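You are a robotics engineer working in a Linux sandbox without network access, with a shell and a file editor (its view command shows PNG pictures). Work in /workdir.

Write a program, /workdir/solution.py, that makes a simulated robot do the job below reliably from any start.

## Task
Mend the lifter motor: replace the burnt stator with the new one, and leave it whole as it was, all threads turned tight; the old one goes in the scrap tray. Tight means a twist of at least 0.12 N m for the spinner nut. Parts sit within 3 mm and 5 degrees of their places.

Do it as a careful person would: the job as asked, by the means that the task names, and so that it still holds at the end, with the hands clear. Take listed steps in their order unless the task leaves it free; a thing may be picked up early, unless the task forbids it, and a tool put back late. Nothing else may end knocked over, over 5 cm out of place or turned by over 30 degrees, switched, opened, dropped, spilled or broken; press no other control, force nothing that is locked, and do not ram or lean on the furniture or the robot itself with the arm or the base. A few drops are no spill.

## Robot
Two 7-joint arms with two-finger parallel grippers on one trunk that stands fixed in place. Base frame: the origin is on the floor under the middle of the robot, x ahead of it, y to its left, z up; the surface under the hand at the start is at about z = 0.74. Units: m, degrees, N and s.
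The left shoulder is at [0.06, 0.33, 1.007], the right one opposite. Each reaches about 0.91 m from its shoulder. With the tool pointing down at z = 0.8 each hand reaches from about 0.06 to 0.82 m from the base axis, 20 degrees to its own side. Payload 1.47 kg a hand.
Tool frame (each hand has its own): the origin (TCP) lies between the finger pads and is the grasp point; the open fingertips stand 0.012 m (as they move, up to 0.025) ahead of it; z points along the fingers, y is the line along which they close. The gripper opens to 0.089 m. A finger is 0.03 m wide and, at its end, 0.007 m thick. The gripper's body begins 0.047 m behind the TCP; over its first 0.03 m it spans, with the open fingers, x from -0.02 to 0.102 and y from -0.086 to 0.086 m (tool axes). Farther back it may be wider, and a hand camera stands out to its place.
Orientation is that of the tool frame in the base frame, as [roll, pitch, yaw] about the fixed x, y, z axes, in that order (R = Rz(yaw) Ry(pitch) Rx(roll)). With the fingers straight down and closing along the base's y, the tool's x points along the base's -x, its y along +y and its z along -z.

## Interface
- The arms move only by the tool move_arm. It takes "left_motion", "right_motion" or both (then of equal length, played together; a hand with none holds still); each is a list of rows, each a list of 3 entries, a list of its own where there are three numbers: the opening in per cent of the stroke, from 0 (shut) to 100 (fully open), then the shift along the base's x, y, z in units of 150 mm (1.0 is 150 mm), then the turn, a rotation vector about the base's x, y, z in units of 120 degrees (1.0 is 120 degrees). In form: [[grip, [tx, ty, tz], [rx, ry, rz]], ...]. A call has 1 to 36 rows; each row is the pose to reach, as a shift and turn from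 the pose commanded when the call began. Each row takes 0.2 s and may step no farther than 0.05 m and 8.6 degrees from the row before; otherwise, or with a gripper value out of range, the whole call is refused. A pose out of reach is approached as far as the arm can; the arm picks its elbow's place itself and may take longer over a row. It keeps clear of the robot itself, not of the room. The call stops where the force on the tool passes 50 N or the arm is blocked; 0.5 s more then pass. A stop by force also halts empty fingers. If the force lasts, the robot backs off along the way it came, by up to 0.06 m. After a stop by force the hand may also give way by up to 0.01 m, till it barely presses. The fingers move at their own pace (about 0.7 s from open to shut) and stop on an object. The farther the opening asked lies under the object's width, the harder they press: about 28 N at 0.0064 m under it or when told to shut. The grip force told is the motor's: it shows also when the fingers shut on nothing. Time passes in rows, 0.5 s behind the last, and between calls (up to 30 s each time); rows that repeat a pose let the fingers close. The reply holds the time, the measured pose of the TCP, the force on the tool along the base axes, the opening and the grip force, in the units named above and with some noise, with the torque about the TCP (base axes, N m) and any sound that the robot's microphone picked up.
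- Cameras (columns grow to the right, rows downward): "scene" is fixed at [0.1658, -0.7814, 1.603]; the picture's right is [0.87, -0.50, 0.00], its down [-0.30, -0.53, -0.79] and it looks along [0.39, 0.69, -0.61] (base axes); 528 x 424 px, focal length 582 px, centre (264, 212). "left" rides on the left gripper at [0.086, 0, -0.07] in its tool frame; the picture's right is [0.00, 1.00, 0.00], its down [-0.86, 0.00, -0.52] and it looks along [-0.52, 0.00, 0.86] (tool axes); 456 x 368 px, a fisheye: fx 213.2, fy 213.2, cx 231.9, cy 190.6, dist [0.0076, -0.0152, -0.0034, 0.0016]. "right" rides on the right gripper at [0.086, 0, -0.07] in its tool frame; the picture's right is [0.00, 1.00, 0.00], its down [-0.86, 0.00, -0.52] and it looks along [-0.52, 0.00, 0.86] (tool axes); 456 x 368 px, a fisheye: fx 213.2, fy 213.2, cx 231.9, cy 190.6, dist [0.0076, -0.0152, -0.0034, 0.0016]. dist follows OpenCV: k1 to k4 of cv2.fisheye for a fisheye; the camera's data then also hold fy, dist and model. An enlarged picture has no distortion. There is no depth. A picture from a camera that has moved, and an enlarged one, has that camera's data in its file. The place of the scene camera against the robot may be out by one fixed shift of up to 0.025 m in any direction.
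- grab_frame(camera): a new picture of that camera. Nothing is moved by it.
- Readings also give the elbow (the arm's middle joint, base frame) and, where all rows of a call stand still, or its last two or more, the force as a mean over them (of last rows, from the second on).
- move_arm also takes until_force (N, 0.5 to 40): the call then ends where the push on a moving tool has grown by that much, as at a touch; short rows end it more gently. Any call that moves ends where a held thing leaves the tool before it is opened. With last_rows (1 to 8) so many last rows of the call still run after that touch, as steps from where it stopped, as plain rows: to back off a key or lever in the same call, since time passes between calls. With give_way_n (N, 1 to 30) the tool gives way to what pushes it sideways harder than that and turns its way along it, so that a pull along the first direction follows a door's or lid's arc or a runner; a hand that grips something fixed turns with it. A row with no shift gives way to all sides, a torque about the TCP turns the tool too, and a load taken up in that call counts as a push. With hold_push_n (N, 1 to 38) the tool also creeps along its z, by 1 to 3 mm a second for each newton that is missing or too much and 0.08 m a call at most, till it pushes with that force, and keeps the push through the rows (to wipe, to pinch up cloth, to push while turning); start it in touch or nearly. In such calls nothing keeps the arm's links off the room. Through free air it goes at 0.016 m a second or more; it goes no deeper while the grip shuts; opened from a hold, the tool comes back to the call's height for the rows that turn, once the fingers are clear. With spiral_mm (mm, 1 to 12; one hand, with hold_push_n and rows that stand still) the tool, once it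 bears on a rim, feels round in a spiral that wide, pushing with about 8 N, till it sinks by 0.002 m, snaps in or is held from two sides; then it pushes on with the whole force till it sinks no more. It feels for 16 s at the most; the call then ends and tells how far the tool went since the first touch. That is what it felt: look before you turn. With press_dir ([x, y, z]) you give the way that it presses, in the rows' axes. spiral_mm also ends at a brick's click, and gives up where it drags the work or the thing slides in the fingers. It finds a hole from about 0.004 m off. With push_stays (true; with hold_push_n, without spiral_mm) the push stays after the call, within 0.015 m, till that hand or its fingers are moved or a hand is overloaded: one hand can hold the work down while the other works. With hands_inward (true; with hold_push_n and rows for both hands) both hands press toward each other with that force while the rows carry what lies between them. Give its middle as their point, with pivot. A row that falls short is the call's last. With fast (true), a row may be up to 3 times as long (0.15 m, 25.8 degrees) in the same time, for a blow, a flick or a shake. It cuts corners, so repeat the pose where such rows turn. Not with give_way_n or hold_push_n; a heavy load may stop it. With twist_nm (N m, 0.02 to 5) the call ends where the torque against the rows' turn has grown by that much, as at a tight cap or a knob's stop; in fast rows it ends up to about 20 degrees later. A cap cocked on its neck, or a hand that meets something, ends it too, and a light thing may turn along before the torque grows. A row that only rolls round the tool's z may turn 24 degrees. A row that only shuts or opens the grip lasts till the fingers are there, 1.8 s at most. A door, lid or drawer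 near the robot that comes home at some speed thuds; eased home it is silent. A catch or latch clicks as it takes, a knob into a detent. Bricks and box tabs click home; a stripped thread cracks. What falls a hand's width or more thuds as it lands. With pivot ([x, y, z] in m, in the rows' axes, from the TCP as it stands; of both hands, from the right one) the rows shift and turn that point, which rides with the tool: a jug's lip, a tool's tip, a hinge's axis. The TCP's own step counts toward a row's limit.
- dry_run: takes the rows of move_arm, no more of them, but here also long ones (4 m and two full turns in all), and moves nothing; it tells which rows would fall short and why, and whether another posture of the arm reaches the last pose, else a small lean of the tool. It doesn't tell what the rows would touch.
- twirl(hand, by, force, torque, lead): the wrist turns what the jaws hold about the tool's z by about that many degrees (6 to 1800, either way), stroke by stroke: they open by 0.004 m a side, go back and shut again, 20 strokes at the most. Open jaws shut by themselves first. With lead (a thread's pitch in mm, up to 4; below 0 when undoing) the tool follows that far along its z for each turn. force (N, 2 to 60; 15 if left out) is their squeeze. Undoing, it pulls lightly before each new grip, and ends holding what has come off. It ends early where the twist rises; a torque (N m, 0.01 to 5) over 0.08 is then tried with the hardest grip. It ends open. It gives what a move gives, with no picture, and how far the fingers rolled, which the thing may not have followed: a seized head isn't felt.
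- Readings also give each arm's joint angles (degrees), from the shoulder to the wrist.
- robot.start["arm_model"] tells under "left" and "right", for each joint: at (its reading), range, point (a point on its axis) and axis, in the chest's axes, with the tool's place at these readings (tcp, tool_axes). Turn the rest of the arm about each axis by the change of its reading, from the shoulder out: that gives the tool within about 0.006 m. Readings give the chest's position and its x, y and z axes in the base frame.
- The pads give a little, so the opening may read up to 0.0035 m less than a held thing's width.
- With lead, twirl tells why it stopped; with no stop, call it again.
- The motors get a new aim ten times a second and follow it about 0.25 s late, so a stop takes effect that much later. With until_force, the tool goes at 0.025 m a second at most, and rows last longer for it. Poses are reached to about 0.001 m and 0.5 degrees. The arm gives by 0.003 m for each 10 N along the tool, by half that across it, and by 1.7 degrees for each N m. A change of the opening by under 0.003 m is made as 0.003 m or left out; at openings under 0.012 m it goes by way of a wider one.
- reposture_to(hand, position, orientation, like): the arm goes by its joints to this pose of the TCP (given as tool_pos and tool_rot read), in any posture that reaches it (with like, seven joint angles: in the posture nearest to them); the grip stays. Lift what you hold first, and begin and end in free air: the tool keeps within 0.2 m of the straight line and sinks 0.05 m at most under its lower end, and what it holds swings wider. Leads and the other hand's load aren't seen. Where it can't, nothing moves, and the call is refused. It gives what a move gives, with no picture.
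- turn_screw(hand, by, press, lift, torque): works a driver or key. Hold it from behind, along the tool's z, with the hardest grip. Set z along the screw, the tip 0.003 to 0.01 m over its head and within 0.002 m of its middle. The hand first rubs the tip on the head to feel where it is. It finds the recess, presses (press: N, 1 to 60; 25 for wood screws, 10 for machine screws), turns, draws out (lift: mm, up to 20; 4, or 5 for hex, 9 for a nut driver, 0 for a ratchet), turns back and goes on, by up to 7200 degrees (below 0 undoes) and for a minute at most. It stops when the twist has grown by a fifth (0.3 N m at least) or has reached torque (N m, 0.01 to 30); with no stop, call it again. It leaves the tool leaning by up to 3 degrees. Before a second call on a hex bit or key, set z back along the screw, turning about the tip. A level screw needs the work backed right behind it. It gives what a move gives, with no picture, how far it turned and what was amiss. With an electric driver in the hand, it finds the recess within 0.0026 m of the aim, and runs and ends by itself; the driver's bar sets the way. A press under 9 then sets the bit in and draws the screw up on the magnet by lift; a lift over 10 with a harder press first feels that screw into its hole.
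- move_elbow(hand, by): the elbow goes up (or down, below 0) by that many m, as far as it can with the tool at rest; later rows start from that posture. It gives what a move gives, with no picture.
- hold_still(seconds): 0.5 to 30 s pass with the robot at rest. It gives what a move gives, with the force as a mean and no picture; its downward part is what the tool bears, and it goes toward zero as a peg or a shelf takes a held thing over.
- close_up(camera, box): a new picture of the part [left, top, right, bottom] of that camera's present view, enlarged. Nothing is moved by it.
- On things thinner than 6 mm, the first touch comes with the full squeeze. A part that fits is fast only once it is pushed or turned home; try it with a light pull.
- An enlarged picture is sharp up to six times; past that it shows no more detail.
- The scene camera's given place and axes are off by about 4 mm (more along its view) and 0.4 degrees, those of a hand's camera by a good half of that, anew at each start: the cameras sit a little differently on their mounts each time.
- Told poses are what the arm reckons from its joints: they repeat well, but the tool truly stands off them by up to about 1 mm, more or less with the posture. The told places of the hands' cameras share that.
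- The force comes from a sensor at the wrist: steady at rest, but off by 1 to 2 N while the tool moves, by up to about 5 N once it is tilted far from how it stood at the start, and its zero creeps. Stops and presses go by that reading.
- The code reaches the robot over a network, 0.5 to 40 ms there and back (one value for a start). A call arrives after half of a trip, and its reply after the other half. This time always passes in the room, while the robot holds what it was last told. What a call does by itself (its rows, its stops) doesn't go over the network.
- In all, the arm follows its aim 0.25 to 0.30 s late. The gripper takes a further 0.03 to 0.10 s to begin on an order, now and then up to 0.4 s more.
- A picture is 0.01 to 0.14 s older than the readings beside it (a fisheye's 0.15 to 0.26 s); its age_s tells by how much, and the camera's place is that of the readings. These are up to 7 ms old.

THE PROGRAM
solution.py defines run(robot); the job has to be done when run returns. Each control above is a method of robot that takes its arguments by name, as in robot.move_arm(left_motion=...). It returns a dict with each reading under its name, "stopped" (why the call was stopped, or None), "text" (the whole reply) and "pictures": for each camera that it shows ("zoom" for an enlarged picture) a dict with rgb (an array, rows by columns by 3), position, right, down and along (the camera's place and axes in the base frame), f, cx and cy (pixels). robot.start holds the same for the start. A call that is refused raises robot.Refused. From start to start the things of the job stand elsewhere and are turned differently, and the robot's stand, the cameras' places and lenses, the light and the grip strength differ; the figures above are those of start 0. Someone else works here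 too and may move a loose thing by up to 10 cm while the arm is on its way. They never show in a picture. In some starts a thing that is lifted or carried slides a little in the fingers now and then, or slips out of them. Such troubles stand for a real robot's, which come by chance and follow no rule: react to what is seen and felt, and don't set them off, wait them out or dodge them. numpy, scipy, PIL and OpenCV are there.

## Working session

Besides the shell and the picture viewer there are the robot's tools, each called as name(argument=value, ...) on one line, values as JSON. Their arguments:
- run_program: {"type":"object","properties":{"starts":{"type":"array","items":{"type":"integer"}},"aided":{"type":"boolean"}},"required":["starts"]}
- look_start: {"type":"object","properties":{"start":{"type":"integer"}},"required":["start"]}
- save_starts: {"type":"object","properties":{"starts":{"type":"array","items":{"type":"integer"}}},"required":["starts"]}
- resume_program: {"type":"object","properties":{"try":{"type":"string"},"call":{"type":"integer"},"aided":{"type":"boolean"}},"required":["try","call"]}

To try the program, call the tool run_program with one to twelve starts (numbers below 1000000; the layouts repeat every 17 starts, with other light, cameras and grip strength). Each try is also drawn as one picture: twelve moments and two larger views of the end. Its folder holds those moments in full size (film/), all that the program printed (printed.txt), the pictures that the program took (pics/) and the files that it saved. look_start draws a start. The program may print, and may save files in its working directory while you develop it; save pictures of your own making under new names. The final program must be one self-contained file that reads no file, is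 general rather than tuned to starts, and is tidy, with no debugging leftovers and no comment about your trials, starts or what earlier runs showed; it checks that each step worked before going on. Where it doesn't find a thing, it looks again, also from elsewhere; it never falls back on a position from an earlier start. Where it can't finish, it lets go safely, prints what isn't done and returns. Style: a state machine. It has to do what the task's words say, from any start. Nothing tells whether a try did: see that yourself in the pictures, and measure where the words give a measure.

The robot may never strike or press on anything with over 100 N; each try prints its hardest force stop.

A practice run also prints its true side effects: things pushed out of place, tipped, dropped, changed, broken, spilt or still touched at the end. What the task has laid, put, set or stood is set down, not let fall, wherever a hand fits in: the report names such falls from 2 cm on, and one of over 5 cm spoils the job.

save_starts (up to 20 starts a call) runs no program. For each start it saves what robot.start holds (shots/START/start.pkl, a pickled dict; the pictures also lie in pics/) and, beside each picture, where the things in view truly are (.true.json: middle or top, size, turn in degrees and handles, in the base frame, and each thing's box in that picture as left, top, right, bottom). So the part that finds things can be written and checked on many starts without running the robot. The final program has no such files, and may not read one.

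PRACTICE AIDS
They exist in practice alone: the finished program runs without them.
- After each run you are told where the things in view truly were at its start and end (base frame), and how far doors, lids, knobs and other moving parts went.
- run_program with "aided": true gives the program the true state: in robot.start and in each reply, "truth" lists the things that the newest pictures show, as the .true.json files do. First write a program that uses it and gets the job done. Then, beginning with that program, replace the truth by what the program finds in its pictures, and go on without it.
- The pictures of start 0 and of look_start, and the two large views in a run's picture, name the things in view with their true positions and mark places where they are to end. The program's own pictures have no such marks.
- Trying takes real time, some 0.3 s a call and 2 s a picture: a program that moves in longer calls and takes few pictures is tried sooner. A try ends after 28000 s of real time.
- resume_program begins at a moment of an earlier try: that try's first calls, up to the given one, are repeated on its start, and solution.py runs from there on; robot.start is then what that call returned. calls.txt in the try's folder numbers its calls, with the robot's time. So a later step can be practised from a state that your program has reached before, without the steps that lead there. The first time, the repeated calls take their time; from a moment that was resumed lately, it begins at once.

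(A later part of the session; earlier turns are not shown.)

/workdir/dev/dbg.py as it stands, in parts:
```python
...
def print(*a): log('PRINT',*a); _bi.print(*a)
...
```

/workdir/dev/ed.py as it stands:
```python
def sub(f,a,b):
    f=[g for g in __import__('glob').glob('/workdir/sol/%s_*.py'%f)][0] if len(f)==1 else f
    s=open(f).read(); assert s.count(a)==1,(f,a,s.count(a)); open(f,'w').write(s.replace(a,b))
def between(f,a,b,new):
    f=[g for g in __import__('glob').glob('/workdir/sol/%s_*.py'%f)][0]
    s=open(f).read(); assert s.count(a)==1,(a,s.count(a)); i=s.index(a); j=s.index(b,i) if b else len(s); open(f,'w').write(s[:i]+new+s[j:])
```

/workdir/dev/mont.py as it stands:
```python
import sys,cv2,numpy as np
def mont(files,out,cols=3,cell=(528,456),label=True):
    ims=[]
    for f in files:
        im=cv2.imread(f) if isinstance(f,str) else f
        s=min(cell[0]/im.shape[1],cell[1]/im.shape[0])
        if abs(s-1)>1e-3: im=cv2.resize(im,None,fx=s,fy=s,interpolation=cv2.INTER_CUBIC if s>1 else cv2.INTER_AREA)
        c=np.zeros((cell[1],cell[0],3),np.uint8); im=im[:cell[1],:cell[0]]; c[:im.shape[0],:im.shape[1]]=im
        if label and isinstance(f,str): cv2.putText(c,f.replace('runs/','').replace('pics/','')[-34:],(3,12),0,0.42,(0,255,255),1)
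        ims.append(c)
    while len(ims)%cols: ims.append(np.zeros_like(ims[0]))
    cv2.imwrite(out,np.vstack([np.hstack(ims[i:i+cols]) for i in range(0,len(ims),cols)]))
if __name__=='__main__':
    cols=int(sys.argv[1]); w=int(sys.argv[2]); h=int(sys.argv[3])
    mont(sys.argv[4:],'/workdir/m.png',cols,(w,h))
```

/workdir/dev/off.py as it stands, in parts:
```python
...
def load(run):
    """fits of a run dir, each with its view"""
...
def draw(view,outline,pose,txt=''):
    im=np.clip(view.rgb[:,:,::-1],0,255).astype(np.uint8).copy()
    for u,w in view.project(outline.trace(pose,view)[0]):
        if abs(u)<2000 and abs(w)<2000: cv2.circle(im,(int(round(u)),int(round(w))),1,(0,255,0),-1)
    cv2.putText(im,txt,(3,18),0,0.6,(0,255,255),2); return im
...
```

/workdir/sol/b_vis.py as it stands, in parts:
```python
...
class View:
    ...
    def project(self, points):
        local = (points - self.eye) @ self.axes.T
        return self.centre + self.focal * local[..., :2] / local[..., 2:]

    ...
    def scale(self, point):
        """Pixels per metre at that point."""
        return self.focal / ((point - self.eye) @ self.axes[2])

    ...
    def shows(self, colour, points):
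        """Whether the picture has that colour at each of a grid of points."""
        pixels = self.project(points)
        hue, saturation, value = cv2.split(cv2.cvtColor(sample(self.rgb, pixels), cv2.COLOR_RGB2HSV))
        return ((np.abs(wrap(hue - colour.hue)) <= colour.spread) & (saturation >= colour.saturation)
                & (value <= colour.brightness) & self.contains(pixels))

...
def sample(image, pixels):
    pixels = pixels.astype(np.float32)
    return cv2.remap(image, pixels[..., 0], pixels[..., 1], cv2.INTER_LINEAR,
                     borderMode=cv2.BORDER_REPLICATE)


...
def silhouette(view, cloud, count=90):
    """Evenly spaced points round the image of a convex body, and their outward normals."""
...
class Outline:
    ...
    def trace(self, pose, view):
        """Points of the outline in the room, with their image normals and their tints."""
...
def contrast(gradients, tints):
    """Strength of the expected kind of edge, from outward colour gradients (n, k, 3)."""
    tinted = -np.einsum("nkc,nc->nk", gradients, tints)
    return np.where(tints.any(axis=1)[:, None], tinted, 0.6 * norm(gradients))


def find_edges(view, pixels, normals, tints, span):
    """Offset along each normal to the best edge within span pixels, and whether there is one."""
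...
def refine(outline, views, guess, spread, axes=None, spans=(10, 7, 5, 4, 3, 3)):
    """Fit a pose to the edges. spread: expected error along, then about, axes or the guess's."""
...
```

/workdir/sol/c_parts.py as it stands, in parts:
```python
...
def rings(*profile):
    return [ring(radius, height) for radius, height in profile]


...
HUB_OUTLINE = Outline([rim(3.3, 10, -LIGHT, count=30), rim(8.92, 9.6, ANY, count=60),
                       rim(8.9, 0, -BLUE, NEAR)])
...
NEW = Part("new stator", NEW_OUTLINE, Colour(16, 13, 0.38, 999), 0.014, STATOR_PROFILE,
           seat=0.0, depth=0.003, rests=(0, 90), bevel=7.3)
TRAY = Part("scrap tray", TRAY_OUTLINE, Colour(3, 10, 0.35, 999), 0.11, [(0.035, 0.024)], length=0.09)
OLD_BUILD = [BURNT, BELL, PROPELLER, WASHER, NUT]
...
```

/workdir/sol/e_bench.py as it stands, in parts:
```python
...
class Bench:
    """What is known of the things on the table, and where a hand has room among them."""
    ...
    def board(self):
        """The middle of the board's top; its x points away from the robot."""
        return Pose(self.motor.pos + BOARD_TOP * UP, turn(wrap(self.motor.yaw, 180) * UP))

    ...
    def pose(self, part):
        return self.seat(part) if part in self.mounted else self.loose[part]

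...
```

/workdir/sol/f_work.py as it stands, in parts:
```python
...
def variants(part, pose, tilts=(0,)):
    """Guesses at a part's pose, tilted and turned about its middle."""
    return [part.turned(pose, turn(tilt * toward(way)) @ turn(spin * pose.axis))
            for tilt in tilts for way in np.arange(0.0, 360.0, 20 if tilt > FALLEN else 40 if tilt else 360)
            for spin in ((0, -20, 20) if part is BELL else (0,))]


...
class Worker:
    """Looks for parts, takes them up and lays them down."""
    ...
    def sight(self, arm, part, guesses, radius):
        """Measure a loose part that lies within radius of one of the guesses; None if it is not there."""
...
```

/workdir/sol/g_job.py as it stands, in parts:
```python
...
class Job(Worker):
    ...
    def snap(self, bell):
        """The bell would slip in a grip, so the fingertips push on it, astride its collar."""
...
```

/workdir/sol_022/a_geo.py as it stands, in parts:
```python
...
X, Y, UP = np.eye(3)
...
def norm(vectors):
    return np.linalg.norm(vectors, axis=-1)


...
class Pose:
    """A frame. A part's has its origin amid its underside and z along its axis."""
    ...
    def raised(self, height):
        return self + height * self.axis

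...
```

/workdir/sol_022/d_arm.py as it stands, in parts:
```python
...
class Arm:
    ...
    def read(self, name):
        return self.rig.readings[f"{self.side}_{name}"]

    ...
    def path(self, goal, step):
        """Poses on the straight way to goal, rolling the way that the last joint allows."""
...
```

```bash
cd /workdir && for s in 0 12 1 4 6 11; do echo == $s; grep -E "SEAT|BEVEL|FOUND|PRINT|HOLD" runs/024_start$s/log.txt | cut -c1-170; done
```

```text
== 0
  27 BEVEL new stator 0.00 true tilt 0
  FOUND new stator [ 0.596  -0.1748  0.7519] tilt 0 0.84/0.92*/0.93 was None err [ 0.   0.2 -2.1] tt 0
  FOUND scrap tray [ 0.7039 -0.0861  0.7542] tilt 0 0.24/0.68*/0.68 was None err [-0.1 -0.1  0.2] tt 0
  37 SEAT spinner nut True mounted 0.97 rise 0.3 yaw 0.0 true [0.819, 0.844]
  45 SEAT spinner nut True mounted 0.97 rise 3.0 yaw 0.0 true [0.822, 0.847]
  52 SEAT spinner nut True mounted 0.97 rise 5.4 yaw 0.0 true [0.825, 0.85]
  HOLD spinner nut True 0.64/0.79*/0.81 shift [ 0.1  0.1 -1.1] turn 0.0 err [-0.2 -0.2  1. ] tt 1
  HOLD washer True 0.76*/0.76/0.76 shift [-0.4  0.2 -0. ] turn 0.0 err [-0.1 -0.3  0.1] tt 0
  HOLD propeller True 0.73*/0.75/0.78 shift [-0.8 -0.1  0. ] turn 0.0 err [-0.2  0.1  0.4] tt 0
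  HOLD bell True 0.81/0.59/0.90* shift [-1.   0.3  0.3] turn 1.4 err [-0.5  0.  -0.3] tt 2
  HOLD burnt stator True 0.77/0.84*/0.82 shift [ 0.2  0.  -0.5] turn 0.0 err [-0.5  0.6  0.2] tt 0
  HOLD new stator True 0.76*/0.78/0.77 shift [-0.3  0.3 -0. ] turn 0.0 err [-0.6 -0.5 -0.1] tt 1
  161 SEAT new stator True mounted 0.86 rise -0.5 yaw -150.2 true [0.778, 0.792]
  HOLD bell True 0.58*/0.59/0.58 shift [0.  0.2 0. ] turn 0.0 err [ 0.4 -0.4 -0.3] tt 0
  181 SEAT bell True mounted 0.85 rise 0.8 yaw -0.7 true [0.782, 0.828]
  HOLD propeller True 0.70*/0.69/0.75 shift [-0.5 -0.1 -0. ] turn 0.0 err [-0.2 -0.5  0.2] tt 0
  213 SEAT propeller False not 0.47 rise -1.2 yaw 88.6 true [0.803, 0.813]
PRINT Setback while trying to fit the propeller: it is not seen on its seat.
  218 SEAT propeller True mounted 0.74 rise -0.7 yaw 89.0 true [0.803, 0.813]
  FOUND propeller [0.6411 0.0299 0.8038] tilt 0 0.70*/0.69/0.75 was None err [ 0.1 -0.1  0.8] tt 0
  HOLD washer True 0.67*/0.65/0.66 shift [-0.   0.2 -0. ] turn 0.0 err [-0.2  0.4 -0.1] tt 2
  236 SEAT washer True mounted 0.62 rise -0.2 yaw -0.0 true [0.813, 0.819]
  HOLD spinner nut True 0.62*/0.69/0.68 shift [-0.   0.3  0. ] turn 0.0 err [ 0.1  0.4 -0.2] tt 0
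  257 SEAT spinner nut True mounted 0.96 rise 4.0 yaw 105.0 true [0.823, 0.848]
  262 SEAT spinner nut True mounted 0.93 rise 4.7 yaw 105.0 true [0.823, 0.848]
  270 SEAT spinner nut True mounted 0.97 rise 1.2 yaw 105.0 true [0.82, 0.845]
  278 SEAT spinner nut True mounted 0.97 rise 0.3 yaw 105.0 true [0.819, 0.844]
PRINT The motor is mended, and the burnt stator lies in the scrap tray.
== 12
  26 BEVEL new stator 0.00 true tilt 0
  FOUND new stator [0.7387 0.086  0.7533] tilt 0 0.83/0.91*/0.92 was None err [ 1.7  1.  -0.7] tt 0
  FOUND scrap tray [ 0.6435 -0.0962  0.7506] tilt 14 0.14/0.62/0.89* was None err [-0.3  1.   1.3] tt 15
  35 SEAT spinner nut True mounted 0.97 rise 0.2 yaw -0.0 true [0.819, 0.844]
  42 SEAT spinner nut True mounted 0.96 rise 3.1 yaw -0.0 true [0.822, 0.847]
  48 SEAT spinner nut True mounted 0.95 rise 5.6 yaw -0.0 true [0.825, 0.85]
  HOLD spinner nut True 0.75*/0.72/0.78 shift [ 0.9 -0.1  0. ] turn 0.0 err [1.1 1.  1.5] tt 1
  HOLD washer True 0.72*/0.72/0.73 shift [-0.4  0.1  0. ] turn 0.0 err [ 0.7  0.5 -0.5] tt 0
  HOLD propeller True 0.83*/0.80/0.82 shift [-0.3  0.2  0. ] turn 0.0 err [ 0.4  0.4 -0.1] tt 0
  HOLD bell True 0.75/0.60/0.86* shift [0.1 0.1 0.2] turn 2.7 err [ 0.   0.3 -0.3] tt 3
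  HOLD burnt stator True 0.75*/0.76/0.75 shift [-0.1  0.1 -0. ] turn 0.0 err [-0.7  0.6 -0.1] tt 15
PRINT Setback while trying to fit the new stator: the new stator is no longer where it was.
  148 SEAT new stator False not 0.15 rise 0.4 yaw 0.7 true [0.754, 0.768]
  153 BEVEL new stator 0.00 true tilt 0
  FOUND new stator [0.7276 0.0234 0.7537] tilt 0 0.89*/0.92/0.91 was None err [ 1.6  0.4 -0.3] tt 0
  HOLD new stator True 0.73*/0.76/0.78 shift [-0.   0.1 -0. ] turn 0.0 err [ 0.9  1.1 -0.5] tt 0
  171 SEAT new stator True mounted 0.88 rise -0.5 yaw 90.7 true [0.778, 0.792]
  HOLD bell True 0.65*/0.65/0.67 shift [-0.9  0.1 -0. ] turn 0.0 err [ 0.3  0.5 -0.2] tt 0
  190 SEAT bell True mounted 0.87 rise 1.3 yaw -0.2 true [0.782, 0.828]
  HOLD propeller True 0.71/0.75*/0.79 shift [-0.4  0.2  0.2] turn 0.0 err [0.9 0.1 0.6] tt 0
  223 SEAT propeller True mounted 0.65 rise 0.6 yaw 90.2 true [0.803, 0.813]
  HOLD washer True 0.63*/0.66/0.64 shift [-0.5 -0.   0. ] turn 0.0 err [ 0.2  0.7 -0.7] tt 2
  HOLD washer True 0.59/0.65*/0.69 shift [ 0.4 -0.1 -0.7] turn 0.0 err [1.  0.4 0.7] tt 2
  HOLD washer True 0.65*/0.64/0.68 shift [ 0.2  0.  -0. ] turn 0.0 err [1.1 0.3 0.2] tt 2
  248 SEAT washer True mounted 0.65 rise 0.3 yaw -0.0 true [0.813, 0.819]
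  HOLD spinner nut True 0.64*/0.66/0.63 shift [-0.2  0.  -0. ] turn 0.0 err [1.5 1.  1.2] tt 0
  269 SEAT spinner nut True mounted 0.96 rise 4.0 yaw 120.0 true [0.823, 0.848]
  274 SEAT spinner nut True mounted 0.97 rise 4.5 yaw 120.0 true [0.823, 0.848]
  281 SEAT spinner nut True mounted 0.97 rise 1.1 yaw 120.0 true [0.82, 0.845]
  290 SEAT spinner nut True mounted 0.97 rise 0.1 yaw 120.0 true [0.819, 0.844]
PRINT The motor is mended, and the burnt stator lies in the scrap tray.
== 1
  27 BEVEL new stator 0.00 true tilt 0
  FOUND new stator [0.7078 0.1047 0.7515] tilt 0 0.66/0.85*/0.87 was None err [-0.2  1.7 -2.5] tt 0
  FOUND scrap tray [ 0.7508 -0.0537  0.7507] tilt 10 0.10/0.49/0.68* was None err [0.  0.3 0.5] tt 10
  36 SEAT spinner nut True mounted 0.97 rise 0.2 yaw 0.0 true [0.819, 0.844]
  43 SEAT spinner nut True mounted 0.96 rise 3.3 yaw 0.0 true [0.822, 0.847]
  50 SEAT spinner nut True mounted 0.96 rise 5.1 yaw 0.0 true [0.824, 0.849]
  HOLD spinner nut True 0.76*/0.76/0.76 shift [ 0.4  0.1 -0. ] turn 0.0 err [0.4 1.2 1. ] tt 0
  HOLD washer True 0.53/0.73*/0.74 shift [ 0.6  0.2 -1.3] turn 0.0 err [-0.3  0.6  0.4] tt 0
  HOLD propeller True 0.75/0.75/0.82* shift [-0.8 -0.   0.8] turn 1.2 err [-0.5  2.  -1. ] tt 0
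  HOLD bell True 0.89*/0.90/0.92 shift [0.5 0.  0.5] turn 0.0 err [0.  0.2 0.9] tt 0
  HOLD burnt stator True 0.74*/0.76/0.75 shift [-0.3  0.3 -0.4] turn 0.0 err [-0.4 -0.1  0.9] tt 11
  HOLD new stator True 0.77*/0.75/0.79 shift [-0.1 -0.   0. ] turn 0.0 err [ 0.   0.7 -0. ] tt 0
  158 SEAT new stator True mounted 0.89 rise 1.0 yaw 89.8 true [0.778, 0.792]
  HOLD bell True 0.68*/0.71/0.71 shift [-0.1  0.1  0. ] turn 0.0 err [-1.   1.2 -0.6] tt 0
  178 SEAT bell True mounted 0.91 rise 1.3 yaw -0.2 true [0.782, 0.828]
  HOLD propeller True 0.74*/0.73/0.79 shift [-0.1  0.1  0. ] turn 0.0 err [0.1 0.3 1. ] tt 0
  211 SEAT propeller True mounted 0.65 rise 0.8 yaw 88.5 true [0.803, 0.813]
  HOLD washer True 0.71*/0.71/0.71 shift [-0.2  0.3  0. ] turn 0.0 err [-0.6  1.5 -0.2] tt 0
  230 SEAT washer True mounted 0.61 rise -0.4 yaw -0.0 true [0.813, 0.819]
  HOLD spinner nut True 0.63*/0.66/0.68 shift [0.4 0.  0. ] turn 0.0 err [-0.1  0.7  0.2] tt 0
  251 SEAT spinner nut True mounted 0.94 rise 4.8 yaw 120.0 true [0.823, 0.848]
  256 SEAT spinner nut True mounted 0.95 rise 4.2 yaw 120.0 true [0.823, 0.848]
  264 SEAT spinner nut True mounted 0.97 rise 1.0 yaw 120.0 true [0.82, 0.845]
  273 SEAT spinner nut True mounted 0.96 rise 0.3 yaw 120.0 true [0.819, 0.844]
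PRINT The motor is mended, and the burnt stator lies in the scrap tray.
== 4
  30 BEVEL new stator 0.00 true tilt 36
  FOUND new stator [ 0.7196 -0.1841  0.7493] tilt 37 0.32/0.32/0.92* was None err [-0.4  0.7 -1.1] tt 36
  FOUND scrap tray [ 0.7344 -0.0797  0.7538] tilt 0 0.12/0.67*/0.70 was None err [-0.6  1.3 -0.2] tt 0
  40 SEAT spinner nut True mounted 0.99 rise 0.0 yaw 0.0 true [0.819, 0.844]
  48 SEAT spinner nut True mounted 0.98 rise 2.8 yaw 0.0 true [0.822, 0.847]
  54 SEAT spinner nut True mounted 0.97 rise 5.0 yaw 0.0 true [0.825, 0.85]
  HOLD spinner nut True 0.76*/0.81/0.78 shift [ 0.5  0.1 -0. ] turn 0.0 err [-0.2  0.   0. ] tt 0
  HOLD washer True 0.76*/0.76/0.76 shift [-0.3 -0.  -0. ] turn 0.0 err [-0.6 -0.2 -0.3] tt 0
  HOLD propeller True 0.77*/0.77/0.81 shift [-0.1 -0.  -0. ] turn 0.0 err [-0.1  0.1 -0.2] tt 0
  HOLD bell True 0.87*/0.88/0.86 shift [0.1 0.1 0.1] turn 0.0 err [-0.3  0.4  0.3] tt 0
  HOLD burnt stator True 0.86*/0.87/0.86 shift [-0.3  0.  -0.1] turn 0.0 err [-0.2  1.3 -0.7] tt 0
  146 SEAT new stator False not 0.14 rise 0.4 yaw 0.0 true [0.735, 0.776]
  156 BEVEL new stator 0.00 true tilt 36
  FOUND new stator [ 0.7203 -0.1844  0.7491] tilt 37 0.36/0.33/0.92* was [-1.  0.  0.] err [-0.7  1.4 -1.3] tt 36
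  HOLD new stator True 0.69*/0.71/0.70 shift [ 0.4 -0.   0.1] turn 0.0 err [-0.5  0.4 -0.7] tt 0
  174 SEAT new stator True mounted 0.87 rise 0.3 yaw 120.1 true [0.778, 0.792]
  HOLD bell True 0.58/0.64*/0.66 shift [ 0.5  0.1 -0.6] turn 0.0 err [-0.7 -0.5  0. ] tt 0
  194 SEAT bell True mounted 0.87 rise 0.4 yaw 0.0 true [0.782, 0.828]
  HOLD propeller True 0.73*/0.72/0.74 shift [-0.1 -0.1 -0. ] turn 0.0 err [-0.6 -0.6  0.8] tt 1
  227 SEAT propeller True mounted 0.63 rise 0.0 yaw 88.8 true [0.803, 0.813]
  HOLD washer True 0.72*/0.72/0.71 shift [-0.6  0.   0. ] turn 0.0 err [-0.5 -0.   0.2] tt 1
  246 SEAT washer True mounted 0.66 rise -0.4 yaw -0.0 true [0.813, 0.819]
  HOLD spinner nut True 0.71*/0.71/0.72 shift [-0.5  0.  -0. ] turn 0.0 err [-0.7  0.2 -0.1] tt 1
  267 SEAT spinner nut True mounted 0.99 rise 3.6 yaw 105.0 true [0.823, 0.848]
  272 SEAT spinner nut True mounted 0.98 rise 4.0 yaw 105.0 true [0.823, 0.848]
  279 SEAT spinner nut True mounted 0.98 rise 0.7 yaw 105.0 true [0.82, 0.845]
  288 SEAT spinner nut True mounted 0.99 rise -0.0 yaw 105.0 true [0.819, 0.844]
PRINT The motor is mended, and the burnt stator lies in the scrap tray.
== 6
  27 BEVEL new stator 0.00 true tilt 0
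  FOUND new stator [0.7229 0.1403 0.7537] tilt 0 0.92*/0.93/0.93 was None err [-0.1 -0.7 -0.3] tt 0
  FOUND scrap tray [ 0.67   -0.1076  0.7494] tilt 10 0.39/0.57/0.77* was None err [-0.   1.4  0.2] tt 9
  36 SEAT spinner nut True mounted 0.96 rise -0.4 yaw 0.0 true [0.819, 0.844]
  43 SEAT spinner nut True mounted 0.90 rise 3.6 yaw 0.0 true [0.822, 0.847]
  50 SEAT spinner nut True mounted 0.92 rise 5.4 yaw 0.0 true [0.824, 0.849]
  HOLD spinner nut True 0.71*/0.73/0.71 shift [-0.4 -0.  -0. ] turn 0.0 err [-0.4  0.2 -0.5] tt 1
  HOLD washer True 0.77*/0.77/0.76 shift [ 0.2  0.2 -0. ] turn 0.0 err [-0.6 -0.3 -0.2] tt 0
  HOLD propeller True 0.78*/0.80/0.78 shift [ 0.7  0.2 -0. ] turn 0.0 err [ 0.2 -0.3 -0.1] tt 0
  HOLD bell True 0.65*/0.67/0.63 shift [0.3 0.  0.3] turn 0.0 err [-0.4  1.  -0.1] tt 3
  HOLD burnt stator True 0.81*/0.83/0.82 shift [-0.1 -0.  -0. ] turn 0.0 err [-0.3  1.  -0.3] tt 9
  HOLD new stator True 0.73*/0.77/0.77 shift [-0.1  0.1 -0. ] turn 0.0 err [-0.6 -0.8 -1.2] tt 0
  158 SEAT new stator True mounted 0.89 rise -0.3 yaw 150.7 true [0.778, 0.792]
  FOUND propeller [0.6824 0.0773 0.75  ] tilt 7 0.73/0.82/0.91* was [-2.  1.  4.] err [ 1.1 -1.2 -4.1] tt 0
  HOLD bell True 0.62*/0.63/0.65 shift [-0.3  0.  -0. ] turn 0.0 err [ 0.2 -0.4  0.1] tt 0
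  181 SEAT bell True mounted 0.86 rise 0.5 yaw 0.0 true [0.782, 0.828]
  206 SEAT propeller False not 0.17 rise 2.3 yaw 88.7 true [0.754, 0.764]
  FOUND propeller [0.6815 0.0791 0.7537] tilt 5 0.75/0.74/0.84* was None err [ 0.2 -0.2 -0.3] tt 0
PRINT Setback while trying to fit the propeller: the propeller is no longer where it was.
  222 SEAT propeller False not 0.34 rise -1.7 yaw 88.7 true [0.754, 0.764]
  FOUND propeller [0.6885 0.1646 0.7507] tilt 6 0.61/0.81/0.94* was None err [ 0.3  0.1 -3.3] tt 0
  HOLD propeller True 0.48*/0.55/0.55 shift [-0.2  0.2 -0.1] turn 0.0 err [-0.2 -1.2  0.5] tt 0
  248 SEAT propeller True mounted 0.62 rise 0.7 yaw 88.9 true [0.803, 0.813]
  HOLD washer True 0.71*/0.71/0.71 shift [-0.2  0.1 -0. ] turn 0.0 err [-0.  -0.5 -1. ] tt 0
  268 SEAT washer True mounted 0.61 rise -0.2 yaw -0.0 true [0.813, 0.819]
  HOLD spinner nut True 0.70*/0.75/0.70 shift [ 0. -0.  0.] turn 0.0 err [-0.9 -0.6 -1.2] tt 0
  289 SEAT spinner nut True mounted 0.90 rise 4.8 yaw 120.0 true [0.823, 0.848]
  295 SEAT spinner nut True mounted 0.96 rise 3.9 yaw 120.0 true [0.823, 0.848]
  303 SEAT spinner nut True mounted 0.94 rise 1.5 yaw 120.0 true [0.82, 0.845]
  312 SEAT spinner nut True mounted 0.97 rise 0.1 yaw 120.0 true [0.819, 0.844]
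PRINT The motor is mended, and the burnt stator lies in the scrap tray.
== 11
  28 BEVEL new stator 0.00 true tilt 0
  FOUND new stator [0.7145 0.1625 0.7527] tilt 0 0.92*/0.92/0.94 was None err [-0.5 -0.5 -1.3] tt 0
  FOUND scrap tray [ 0.6779 -0.0362  0.7519] tilt 17 0.19/0.45/0.82* was None err [0.8 0.3 0.4] tt 19
  37 SEAT spinner nut True mounted 0.94 rise 0.5 yaw -0.0 true [0.819, 0.844]
  44 SEAT spinner nut True mounted 0.93 rise 3.5 yaw -0.0 true [0.822, 0.847]
  51 SEAT spinner nut True mounted 0.92 rise 5.5 yaw -0.0 true [0.824, 0.849]
  HOLD spinner nut True 0.77*/0.75/0.81 shift [-1.  -0.1 -0. ] turn 0.0 err [-0.5 -0.7 -0.6] tt 0
  HOLD washer True 0.78*/0.76/0.77 shift [-0.4 -0.1  0. ] turn 0.0 err [-0.2 -0.3 -0.8] tt 0
  HOLD propeller True 0.72*/0.71/0.75 shift [-0.2 -0.1 -0. ] turn 0.0 err [-0.6 -0.1  0.1] tt 0
  HOLD bell True 0.80*/0.81/0.71 shift [ 0.1 -0.1  0.1] turn 0.0 err [ 0.1 -0.2 -0.3] tt 2
  HOLD burnt stator True 0.73*/0.73/0.72 shift [-0.1  0.1  0. ] turn 0.0 err [-0.1 -1.  -0.8] tt 19
  HOLD new stator True 0.78*/0.78/0.80 shift [-0.1 -0.2  0. ] turn 0.0 err [-0.4  0.5 -0.9] tt 0
  158 SEAT new stator True mounted 0.83 rise -0.3 yaw -119.1 true [0.778, 0.792]
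  HOLD bell True 0.65*/0.64/0.65 shift [-0.2 -0.1  0. ] turn 0.0 err [-0.3  0.8 -0.2] tt 0
  177 SEAT bell True mounted 0.87 rise 1.3 yaw 0.0 true [0.782, 0.828]
  HOLD propeller True 0.74*/0.75/0.79 shift [0.2 0.1 0. ] turn 0.0 err [ 0.2 -1.   0.4] tt 0
  HOLD propeller True 0.75*/0.75/0.77 shift [ 0.  -0.1 -0. ] turn 0.0 err [-0.3 -0.6  0.7] tt 0
  HOLD propeller True 0.75*/0.75/0.78 shift [-0.1  0.1  0. ] turn 0.0 err [ 0.3 -1.4  1. ] tt 0
  214 SEAT propeller True mounted 0.66 rise 0.3 yaw 89.0 true [0.803, 0.813]
  HOLD washer True 0.63/0.73*/0.72 shift [-0.1  0.  -0.7] turn 0.0 err [-0.7 -0.4 -0.1] tt 1
  233 SEAT washer True mounted 0.70 rise 0.0 yaw -0.0 true [0.813, 0.819]
  HOLD spinner nut True 0.68*/0.67/0.68 shift [ 0.2  0.1 -0. ] turn 0.0 err [-0.2 -0.1  0.3] tt 0
  253 SEAT spinner nut True mounted 0.93 rise 4.7 yaw 120.0 true [0.823, 0.848]
  258 SEAT spinner nut True mounted 0.91 rise 4.6 yaw 120.0 true [0.823, 0.848]
  266 SEAT spinner nut True mounted 0.88 rise 1.5 yaw 120.0 true [0.82, 0.845]
  274 SEAT spinner nut True mounted 0.95 rise -0.1 yaw 120.0 true [0.819, 0.844]
PRINT The motor is mended, and the burnt stator lies in the scrap tray.
```

View /workdir/runs/024_start0/film.png

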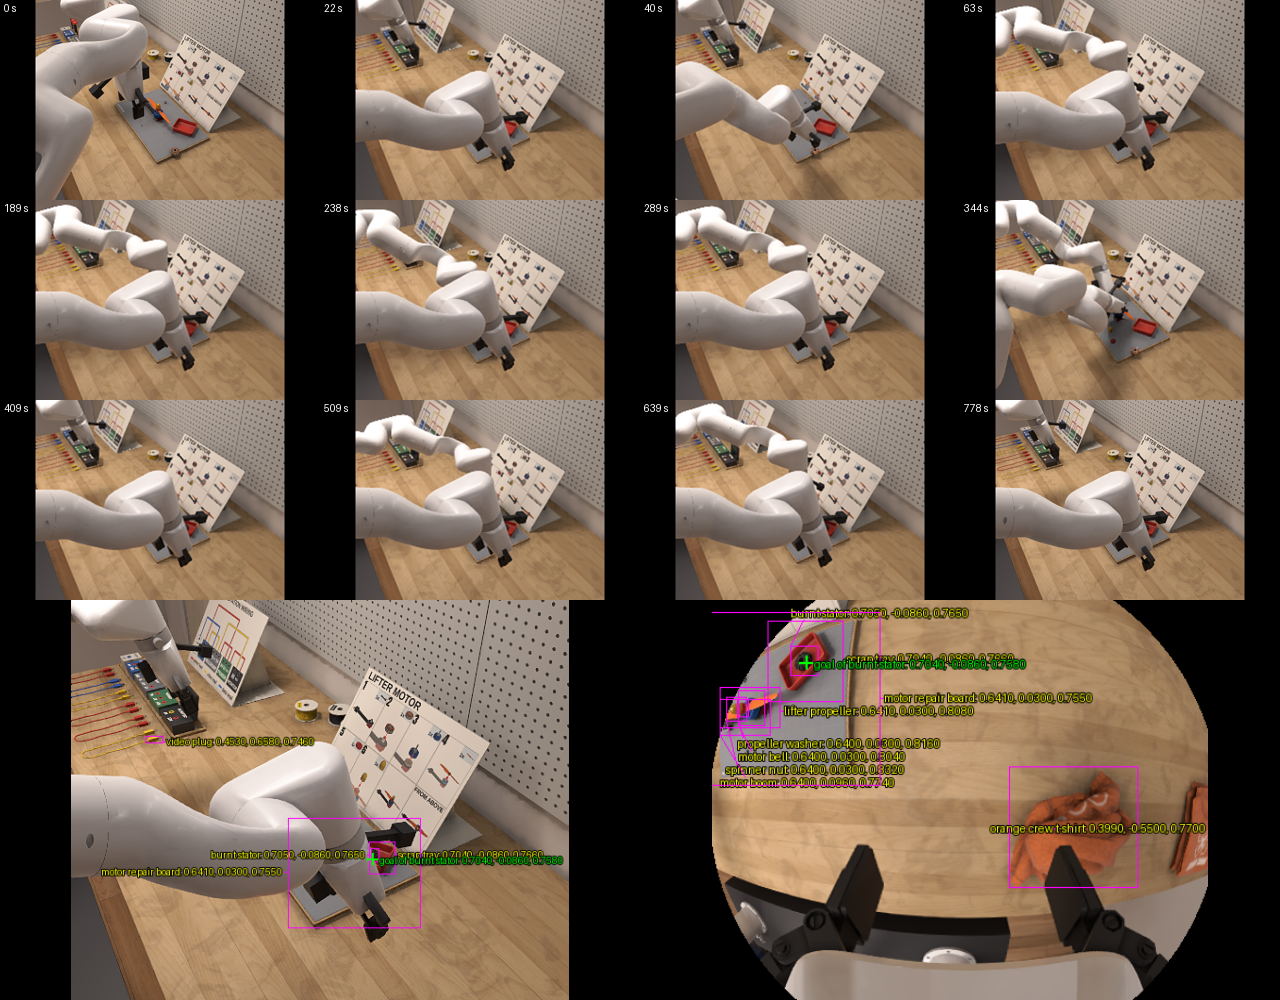

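```bash
cd /workdir && ls runs | sed 's/_start.*//' | uniq -c | tail -8; cat > dev/ev2.py <<'E'
# true vs false sights with several support measures: ev2.py RUNGLOB
exec(open('/workdir/dev/off.py').read())
from collections import defaultdict
from multiprocessing import Pool
import os
PARTS={p.name:p for p in OLD_BUILD+[NEW,TRAY]}
TN={'washer':'propeller washer','propeller':'lifter propeller','bell':'motor bell'}
class FakeArm:
    def __init__(s,v): s.v=v; s.pose=v.tool
    def look(s,*a): return s.v
LAST=[None]; _l=likeliest
def likeliest(f,m): r=_l(f,m); LAST[0]=r; return r
def strengths(outline,view,pose):
    points,normals,tints=outline.trace(pose,view); px=view.project(points)
    off,found=find_edges(view,px,normals,tints,3)
    st=np.array([-0.5,0.5]); c=sample(view.rgb,px[:,None]+(off[:,None]+st)[:,:,None]*normals[:,None])
    s=contrast((c[:,1]-c[:,0])[:,None],tints)[:,0]
    return np.where(found&(np.abs(off)<1.5),s,0)
CONF={'new stator':['washer','propeller','scrap tray','spinner nut'],'washer':['new stator','scrap tray','propeller'],'spinner nut':['propeller','new stator'],'propeller':['new stator'],'burnt stator':['bell']}
def one(d):
    out=[]; snap=pickle.load(open(d+'/dbg.pkl','rb'))[0]; S=snap[max(snap)]; seen=defaultdict(int)
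    for f in load(d):
        if f['name'] not in PARTS or f['by']!='sight': continue
        part=PARTS[f['name']]; o=f['truth'].get(TN.get(part.name,part.name))
        if not o: continue
        w=Worker.__new__(Worker); w.bench=Bench(); w.bench.motor=Pose(*S['motor']); w.blades=lambda a,p:p
        arm=FakeArm(f['view']); g=Pose(*f['guess'])
        true=norm(f['P'].raised(part.height/2).pos-o['centre'])<0.02
        if true: out.append((part.name,'true',strengths(part.outline,f['view'],f['P']),d[-11:],f['n']))
        seen[part.name]+=1
        jobs=([] if true else [part])+([PARTS[k] for k,v in CONF.items() if part.name in v] if seen[part.name]==1 and true else [])
        for p in jobs:
            g0=Pose([*g.pos[:2],w.bench.board().pos[2]])
            w.sight(arm,p,variants(p,g0,(0,18,36)+p.rests[1:]),0.02)
            out.append((p.name,'false',strengths(p.outline,f['view'],LAST[0].pose),d[-11:],f['n'],part.name,round(LAST[0].pose.tilt)))
    return out
if __name__=='__main__':
    cv2.setNumThreads(0)
    R=[r for o in Pool(2).map(one,[d for d in sorted(glob.glob('/workdir/runs/'+sys.argv[1])) if os.path.exists(d+'/dbg.pkl')]) for r in o]
    pickle.dump(R,open('/tmp/ev2.pkl','wb'))
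E
time OMP_NUM_THREADS=1 python dev/ev2.py '02[234]*'
cat > dev/ev2s.py <<'E'
import pickle,numpy as np
from collections import defaultdict
R=pickle.load(open('/tmp/ev2.pkl','rb')); G=defaultdict(list)
for r in R: G[r[:2]].append(r)
for k,v in sorted(G.items()):
    print('%-14s %-5s %3d'%(*k,len(v)),end=' ')
    for nm,fn in (('>2',lambda s:s>0),('>4',lambda s:s>4),('t6',lambda s:np.tanh(s/6)),('t12',lambda s:np.tanh(s/12))):
        x=[fn(r[2]).mean() for r in v]; print('|',nm,np.round(np.percentile(x,[0,10,50] if k[1]=='true' else [50,90,100]),2),end=' ')
    print()
E
python dev/ev2s.py
```

```text
      1 017
      1 018
      1 019
      8 020
      1 021
     11 022
      1 023
      6 024
bell           false   1 | >2 [0.2 0.2 0.2] | >4 [0.14 0.14 0.14] | t6 [0.16 0.16 0.16] | t12 [0.14 0.14 0.14] 
bell           true   52 | >2 [0.41 0.49 0.86] | >4 [0.37 0.43 0.83] | t6 [0.36 0.43 0.8 ] | t12 [0.29 0.36 0.65] 
burnt stator   false  17 | >2 [0.42 0.53 0.56] | >4 [0.3  0.5  0.53] | t6 [0.33 0.48 0.52] | t12 [0.27 0.4  0.44] 
new stator     false  83 | >2 [0.43 0.58 0.76] | >4 [0.29 0.55 0.75] | t6 [0.32 0.54 0.73] | t12 [0.24 0.45 0.62] 
new stator     true   66 | >2 [0.78 0.84 0.88] | >4 [0.74 0.8  0.84] | t6 [0.71 0.81 0.84] | t12 [0.59 0.71 0.79] 
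propeller      false  17 | >2 [0.48 1.   1.  ] | >4 [0.41 1.   1.  ] | t6 [0.4  0.94 0.96] | t12 [0.36 0.8  0.86] 
propeller      true   44 | >2 [0.15 0.8  0.89] | >4 [0.15 0.79 0.86] | t6 [0.15 0.77 0.84] | t12 [0.12 0.65 0.71] 
scrap tray     false   1 | >2 [0.08 0.08 0.08] | >4 [0.07 0.07 0.07] | t6 [0.07 0.07 0.07] | t12 [0.05 0.05 0.05] 
scrap tray     true   35 | >2 [0.52 0.65 0.73] | >4 [0.46 0.65 0.73] | t6 [0.45 0.64 0.7 ] | t12 [0.37 0.56 0.66] 
spinner nut    false  30 | >2 [0.65 0.78 0.94] | >4 [0.6  0.75 0.94] | t6 [0.6  0.75 0.91] | t12 [0.48 0.69 0.75] 
spinner nut    true   58 | >2 [0.31 0.41 0.93] | >4 [0.19 0.36 0.9 ] | t6 [0.24 0.35 0.82] | t12 [0.17 0.27 0.58] 
washer         false  47 | >2 [0.35 0.53 0.62] | >4 [0.32 0.48 0.61] | t6 [0.33 0.46 0.55] | t12 [0.29 0.37 0.45] 
washer         true   35 | >2 [0.78 0.82 0.91] | >4 [0.74 0.8  0.9 ] | t6 [0.74 0.78 0.89] | t12 [0.62 0.69 0.83] 
real	0m38.745s
user	1m13.504s
sys	0m2.213s
```

```bash
cd /workdir && python - <<'E'
exec(open('dev/ed.py').read())
sub('dev/ev2.py',"    return np.where(found&(np.abs(off)<1.5),s,0)\n","""    return np.where(found&(np.abs(off)<1.5),s,0)
def cover(part,view,pose):
    mid=pose.raised(part.height/2).pos; pts=silhouette(view,pose(np.concatenate(rings(*part.profile))))[0]
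    return view.shows(part.colour,mid+np.linspace(0.5,0.9,6)[:,None,None]*(pts-mid)).mean()
""")
sub('dev/ev2.py',"f['P']),d[-11:],f['n']))","f['P']),d[-11:],f['n'],'',round(f['P'].tilt),cover(part,f['view'],f['P'])))")
sub('dev/ev2.py',"round(LAST[0].pose.tilt)))","round(LAST[0].pose.tilt),cover(p,f['view'],LAST[0].pose)))\n            if LAST[0].support>0.68: cv2.imwrite('/tmp/ev/%s_%s_%d.png'%(p.name[:4],d[-11:].strip('/'),f['n']),draw(f['view'],p.outline,LAST[0].pose,'%s %.2f c%.2f'%(p.name[:8],LAST[0].support,out[-1][-1])))")
E
rm -rf /tmp/ev; mkdir /tmp/ev; OMP_NUM_THREADS=1 python dev/ev2.py '02[234]*'
python - <<'E'
import pickle,numpy as np
from collections import defaultdict
R=pickle.load(open('/tmp/ev2.pkl','rb')); G=defaultdict(list)
for r in R:
    if (r[2]>0).mean()>0.62: G[r[:2]].append(r)
for k,v in sorted(G.items()):
    if k[1]=='true': print(k,len(v),np.round(np.percentile([r[-1] for r in v],[0,10,50,100]),2))
    else: print(k,[(round(float((r[2]>0).mean()),2),r[5][:5],r[6],round(float(r[7]),2)) for r in v])
E
ls /tmp/ev | wc -l; python dev/mont.py 6 210 210 $(ls /tmp/ev/*.png | head -24)
```

```text
('bell', 'true') 41 [0.76 0.77 0.79 0.85]
('new stator', 'false') [(0.68, 'new s', 93, 0.79), (0.69, 'scrap', 39, 0.54), (0.68, 'new s', 37, 0.57), (0.73, 'new s', 86, 1.0), (0.76, 'new s', 79, 0.95), (0.72, 'scrap', 55, 0.97), (0.65, 'scrap', 82, 1.0)]
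('new stator', 'true') 66 [0.28 0.61 0.69 0.78]
('propeller', 'false') [(1.0, 'new s', 36, 0.5), (1.0, 'new s', 35, 0.51), (1.0, 'new s', 35, 0.51)]
('propeller', 'true') 41 [0.91 0.96 0.99 1.  ]
('scrap tray', 'true') 32 [1. 1. 1. 1.]
('spinner nut', 'false') [(0.72, 'new s', 0, 0.0), (0.69, 'prope', 27, 0.0), (0.68, 'new s', 0, 0.0), (0.72, 'new s', 22, 0.0), (0.79, 'new s', 37, 0.0), (0.76, 'new s', 21, 0.0), (0.75, 'new s', 18, 0.0), (0.63, 'new s', 0, 0.0), (0.78, 'new s', 0, 0.0), (0.69, 'new s', 0, 0.0), (0.8, 'new s', 26, 0.0), (0.68, 'new s', 0, 0.0), (0.68, 'new s', 45, 0.0), (0.78, 'new s', 45, 0.0), (0.77, 'new s', 45, 0.0), (0.94, 'prope', 0, 0.0)]
('spinner nut', 'true') 46 [0.81 0.89 0.99 1.  ]
('washer', 'true') 35 [1. 1. 1. 1.]
20[ WARN:0@0.006] global loadsave.cpp:275 findDecoder imread_('/tmp/ev/new'): can't open/read file: check file path/integrity
Traceback (most recent call last):
  File "/workdir/dev/mont.py", line 15, in <module>
    mont(sys.argv[4:],'/workdir/m.png',cols,(w,h))
    ~~~~^^^^^^^^^^^^^^^^^^^^^^^^^^^^^^^^^^^^^^^^^^
  File "/workdir/dev/mont.py", line 6, in mont
    s=min(cell[0]/im.shape[1],cell[1]/im.shape[0])
                  ^^^^^^^^
AttributeError: 'NoneType' object has no attribute 'shape'
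```

View /workdir/m.png

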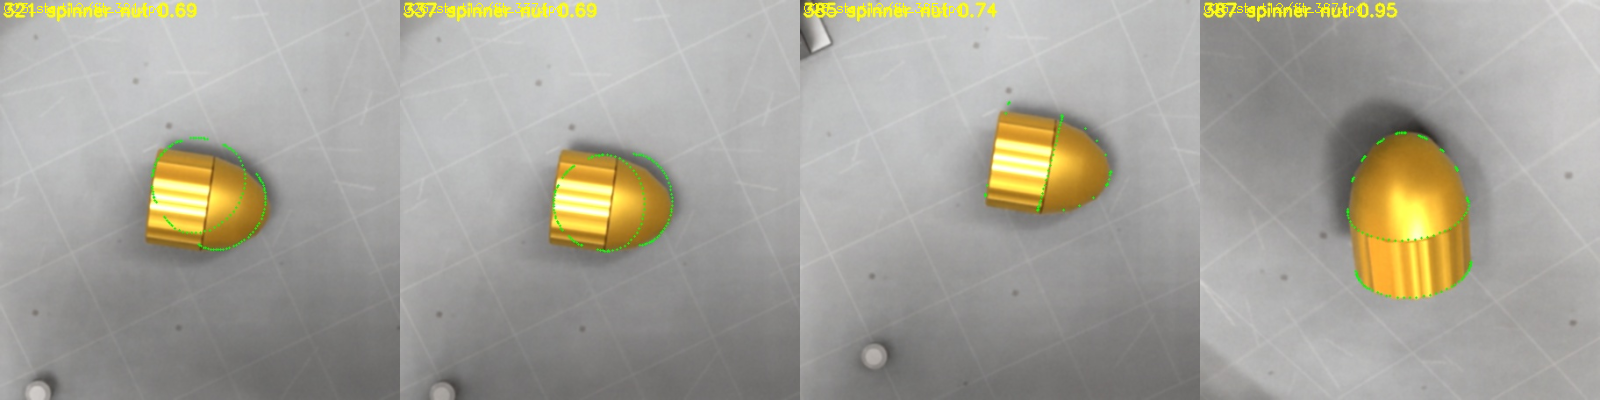

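```bash
cd /workdir && cd /tmp/ev && for f in *\ *; do mv "$f" "${f// /}"; done; cd /workdir; python dev/mont.py 5 260 260 $(ls /tmp/ev/new*.png /tmp/ev/prop*.png)
```

```text
(no output)
```

View /workdir/m.png

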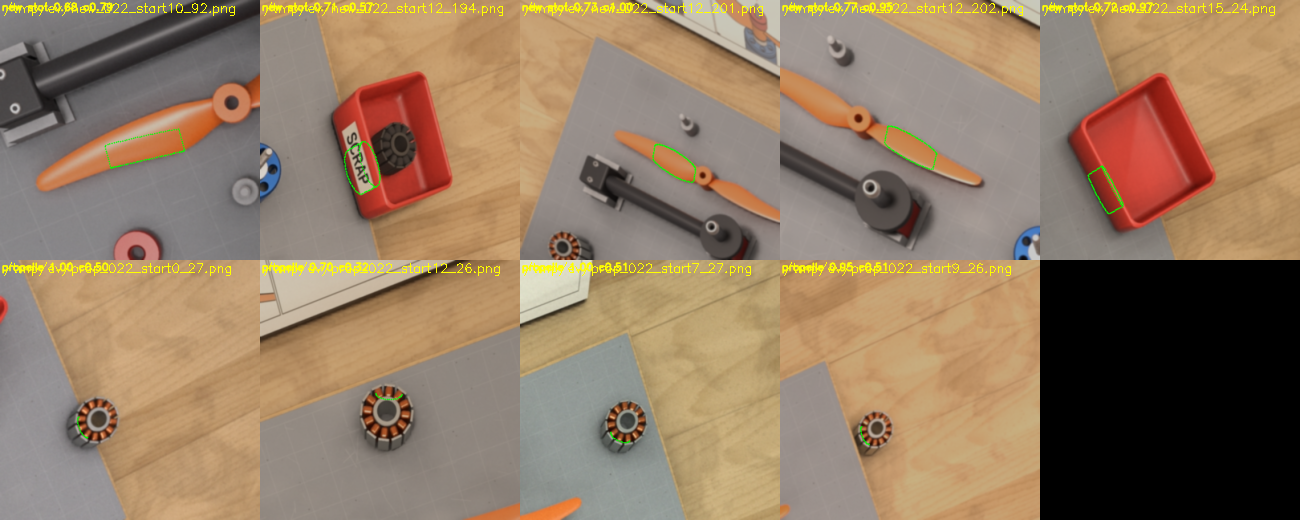

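```bash
cd /workdir && grep -E "FIT sight propeller" runs/024_start6/log.txt runs/024_start11/log.txt runs/024_start0/log.txt| cut -c1-200; cat > /tmp/h.py <<'E'
exec(open('/workdir/dev/off.py').read())
k=0
for f in load('/workdir/runs/024_start6'):
    if f['name']=='propeller' and f['by']=='sight':
        o=f['truth']['lifter propeller']; v=f['view']
        w=Pose(np.array(o['centre'])-0.005*UP)
        g=refine(HUB_OUTLINE,[v],w,np.array([.003,.003,.0001,0,0,0]),np.eye(3))
        for nm,p in (('g',g.pose),('f',f['P'])):
            im=draw(v,HUB_OUTLINE,p); c=v.project(w.raised(0.005).pos).astype(int); r=int(0.016*v.scale(w.pos))
            cv2.imwrite('/tmp/h_%02d%s.png'%(k,nm),cv2.resize(im[c[1]-r:c[1]+r,c[0]-r:c[0]+r],(300,300),interpolation=cv2.INTER_CUBIC))
        k+=1
E
rm -f /tmp/h_*; python /tmp/h.py; python dev/mont.py 4 300 300 /tmp/h_*.png
```

```text
runs/024_start6/log.txt:  163 FIT sight propeller 0.91 [0.6824 0.0773 0.75  ] tilt 7.2 yaw 90.9 moved [19.  -0.3 -4. ] err [ 1.1 -1.2 -4.1] true tilt 0 yaw -89.0
runs/024_start6/log.txt:  194 FIT sight propeller 0.87 [0.6803 0.0793 0.7522] tilt 2.6 yaw 89.9 moved [-2.2  2.   2.2] err [-1.   0.3 -1.8] true tilt 0 yaw -89.0
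runs/024_start6/log.txt:  210 FIT sight propeller 0.84 [0.6815 0.0791 0.7537] tilt 4.7 yaw 90.0 moved [ 1.   1.1 -1.2] err [ 0.2 -0.2 -0.3] true tilt 0 yaw -89.0
runs/024_start6/log.txt:  213 FIT sight propeller 0.91 [0.6811 0.0783 0.7547] tilt 0.5 yaw 89.9 moved [-0.3 -0.8  1. ] err [ 0.1 -0.7  0.7] true tilt 0 yaw -89.0
runs/024_start6/log.txt:  217 FIT sight propeller 0.10 [0.6924 0.0715 0.7546] tilt 5.0 yaw 89.8 moved [11.3 -6.7 -0.3] err [  4.  -92.4   0.6] true tilt 0 yaw -81.0
runs/024_start6/log.txt:  226 FIT sight propeller 0.94 [0.6885 0.1646 0.7507] tilt 5.8 yaw 97.2 moved [ 1.9  1.7 -4.1] err [ 0.3  0.1 -3.3] true tilt 0 yaw -81.0
runs/024_start6/log.txt:  229 FIT sight propeller 0.89 [0.6877 0.1635 0.7545] tilt 0.1 yaw 97.8 moved [-0.8 -1.1  3.8] err [-0.3 -0.6  0.5] true tilt 0 yaw -81.0
runs/024_start6/log.txt:  233 FIT sight propeller 0.90 [0.6878 0.1632 0.7548] tilt 0.1 yaw 97.8 moved [ 0.1 -0.2 -0. ] err [-0.2 -0.8  0.8] true tilt 0 yaw -81.0
runs/024_start11/log.txt:  190 FIT sight propeller 0.92 [0.6604 0.0608 0.755 ] tilt 0.2 yaw 179.6 moved [ 0.5 -0.2  1.2] err [ 0.5 -0.2  1. ] true tilt 0 yaw 1.0
runs/024_start11/log.txt:  194 FIT sight propeller 0.91 [0.6604 0.0607 0.7546] tilt 0.5 yaw 179.4 moved [-0.  -0.1 -0.3] err [ 0.5 -0.3  0.6] true tilt 0 yaw 1.0
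runs/024_start0/log.txt:  194 FIT sight propeller 0.90 [0.692  0.0798 0.7551] tilt 0.4 yaw 90.1 moved [ 0.8 -1.   1.1] err [ 1.  -0.2  1.1] true tilt 0 yaw -89.0
runs/024_start0/log.txt:  198 FIT sight propeller 0.88 [0.6915 0.0794 0.7551] tilt 0.3 yaw 89.9 moved [-0.4 -0.4  0.1] err [ 0.5 -0.6  1.1] true tilt 0 yaw -89.0Traceback (most recent call last):
  File "/tmp/h.py", line 10, in <module>
    cv2.imwrite('/tmp/h_%02d%s.png'%(k,nm),cv2.resize(im[c[1]-r:c[1]+r,c[0]-r:c[0]+r],(300,300),interpolation=cv2.INTER_CUBIC))
                                           ~~~~~~~~~~^^^^^^^^^^^^^^^^^^^^^^^^^^^^^^^^^^^^^^^^^^^^^^^^^^^^^^^^^^^^^^^^^^^^^^^^^
cv2.error: OpenCV(4.12.0) /io/opencv/modules/imgproc/src/resize.cpp:4208: error: (-215:Assertion failed) !ssize.empty() in function 'resize'
```

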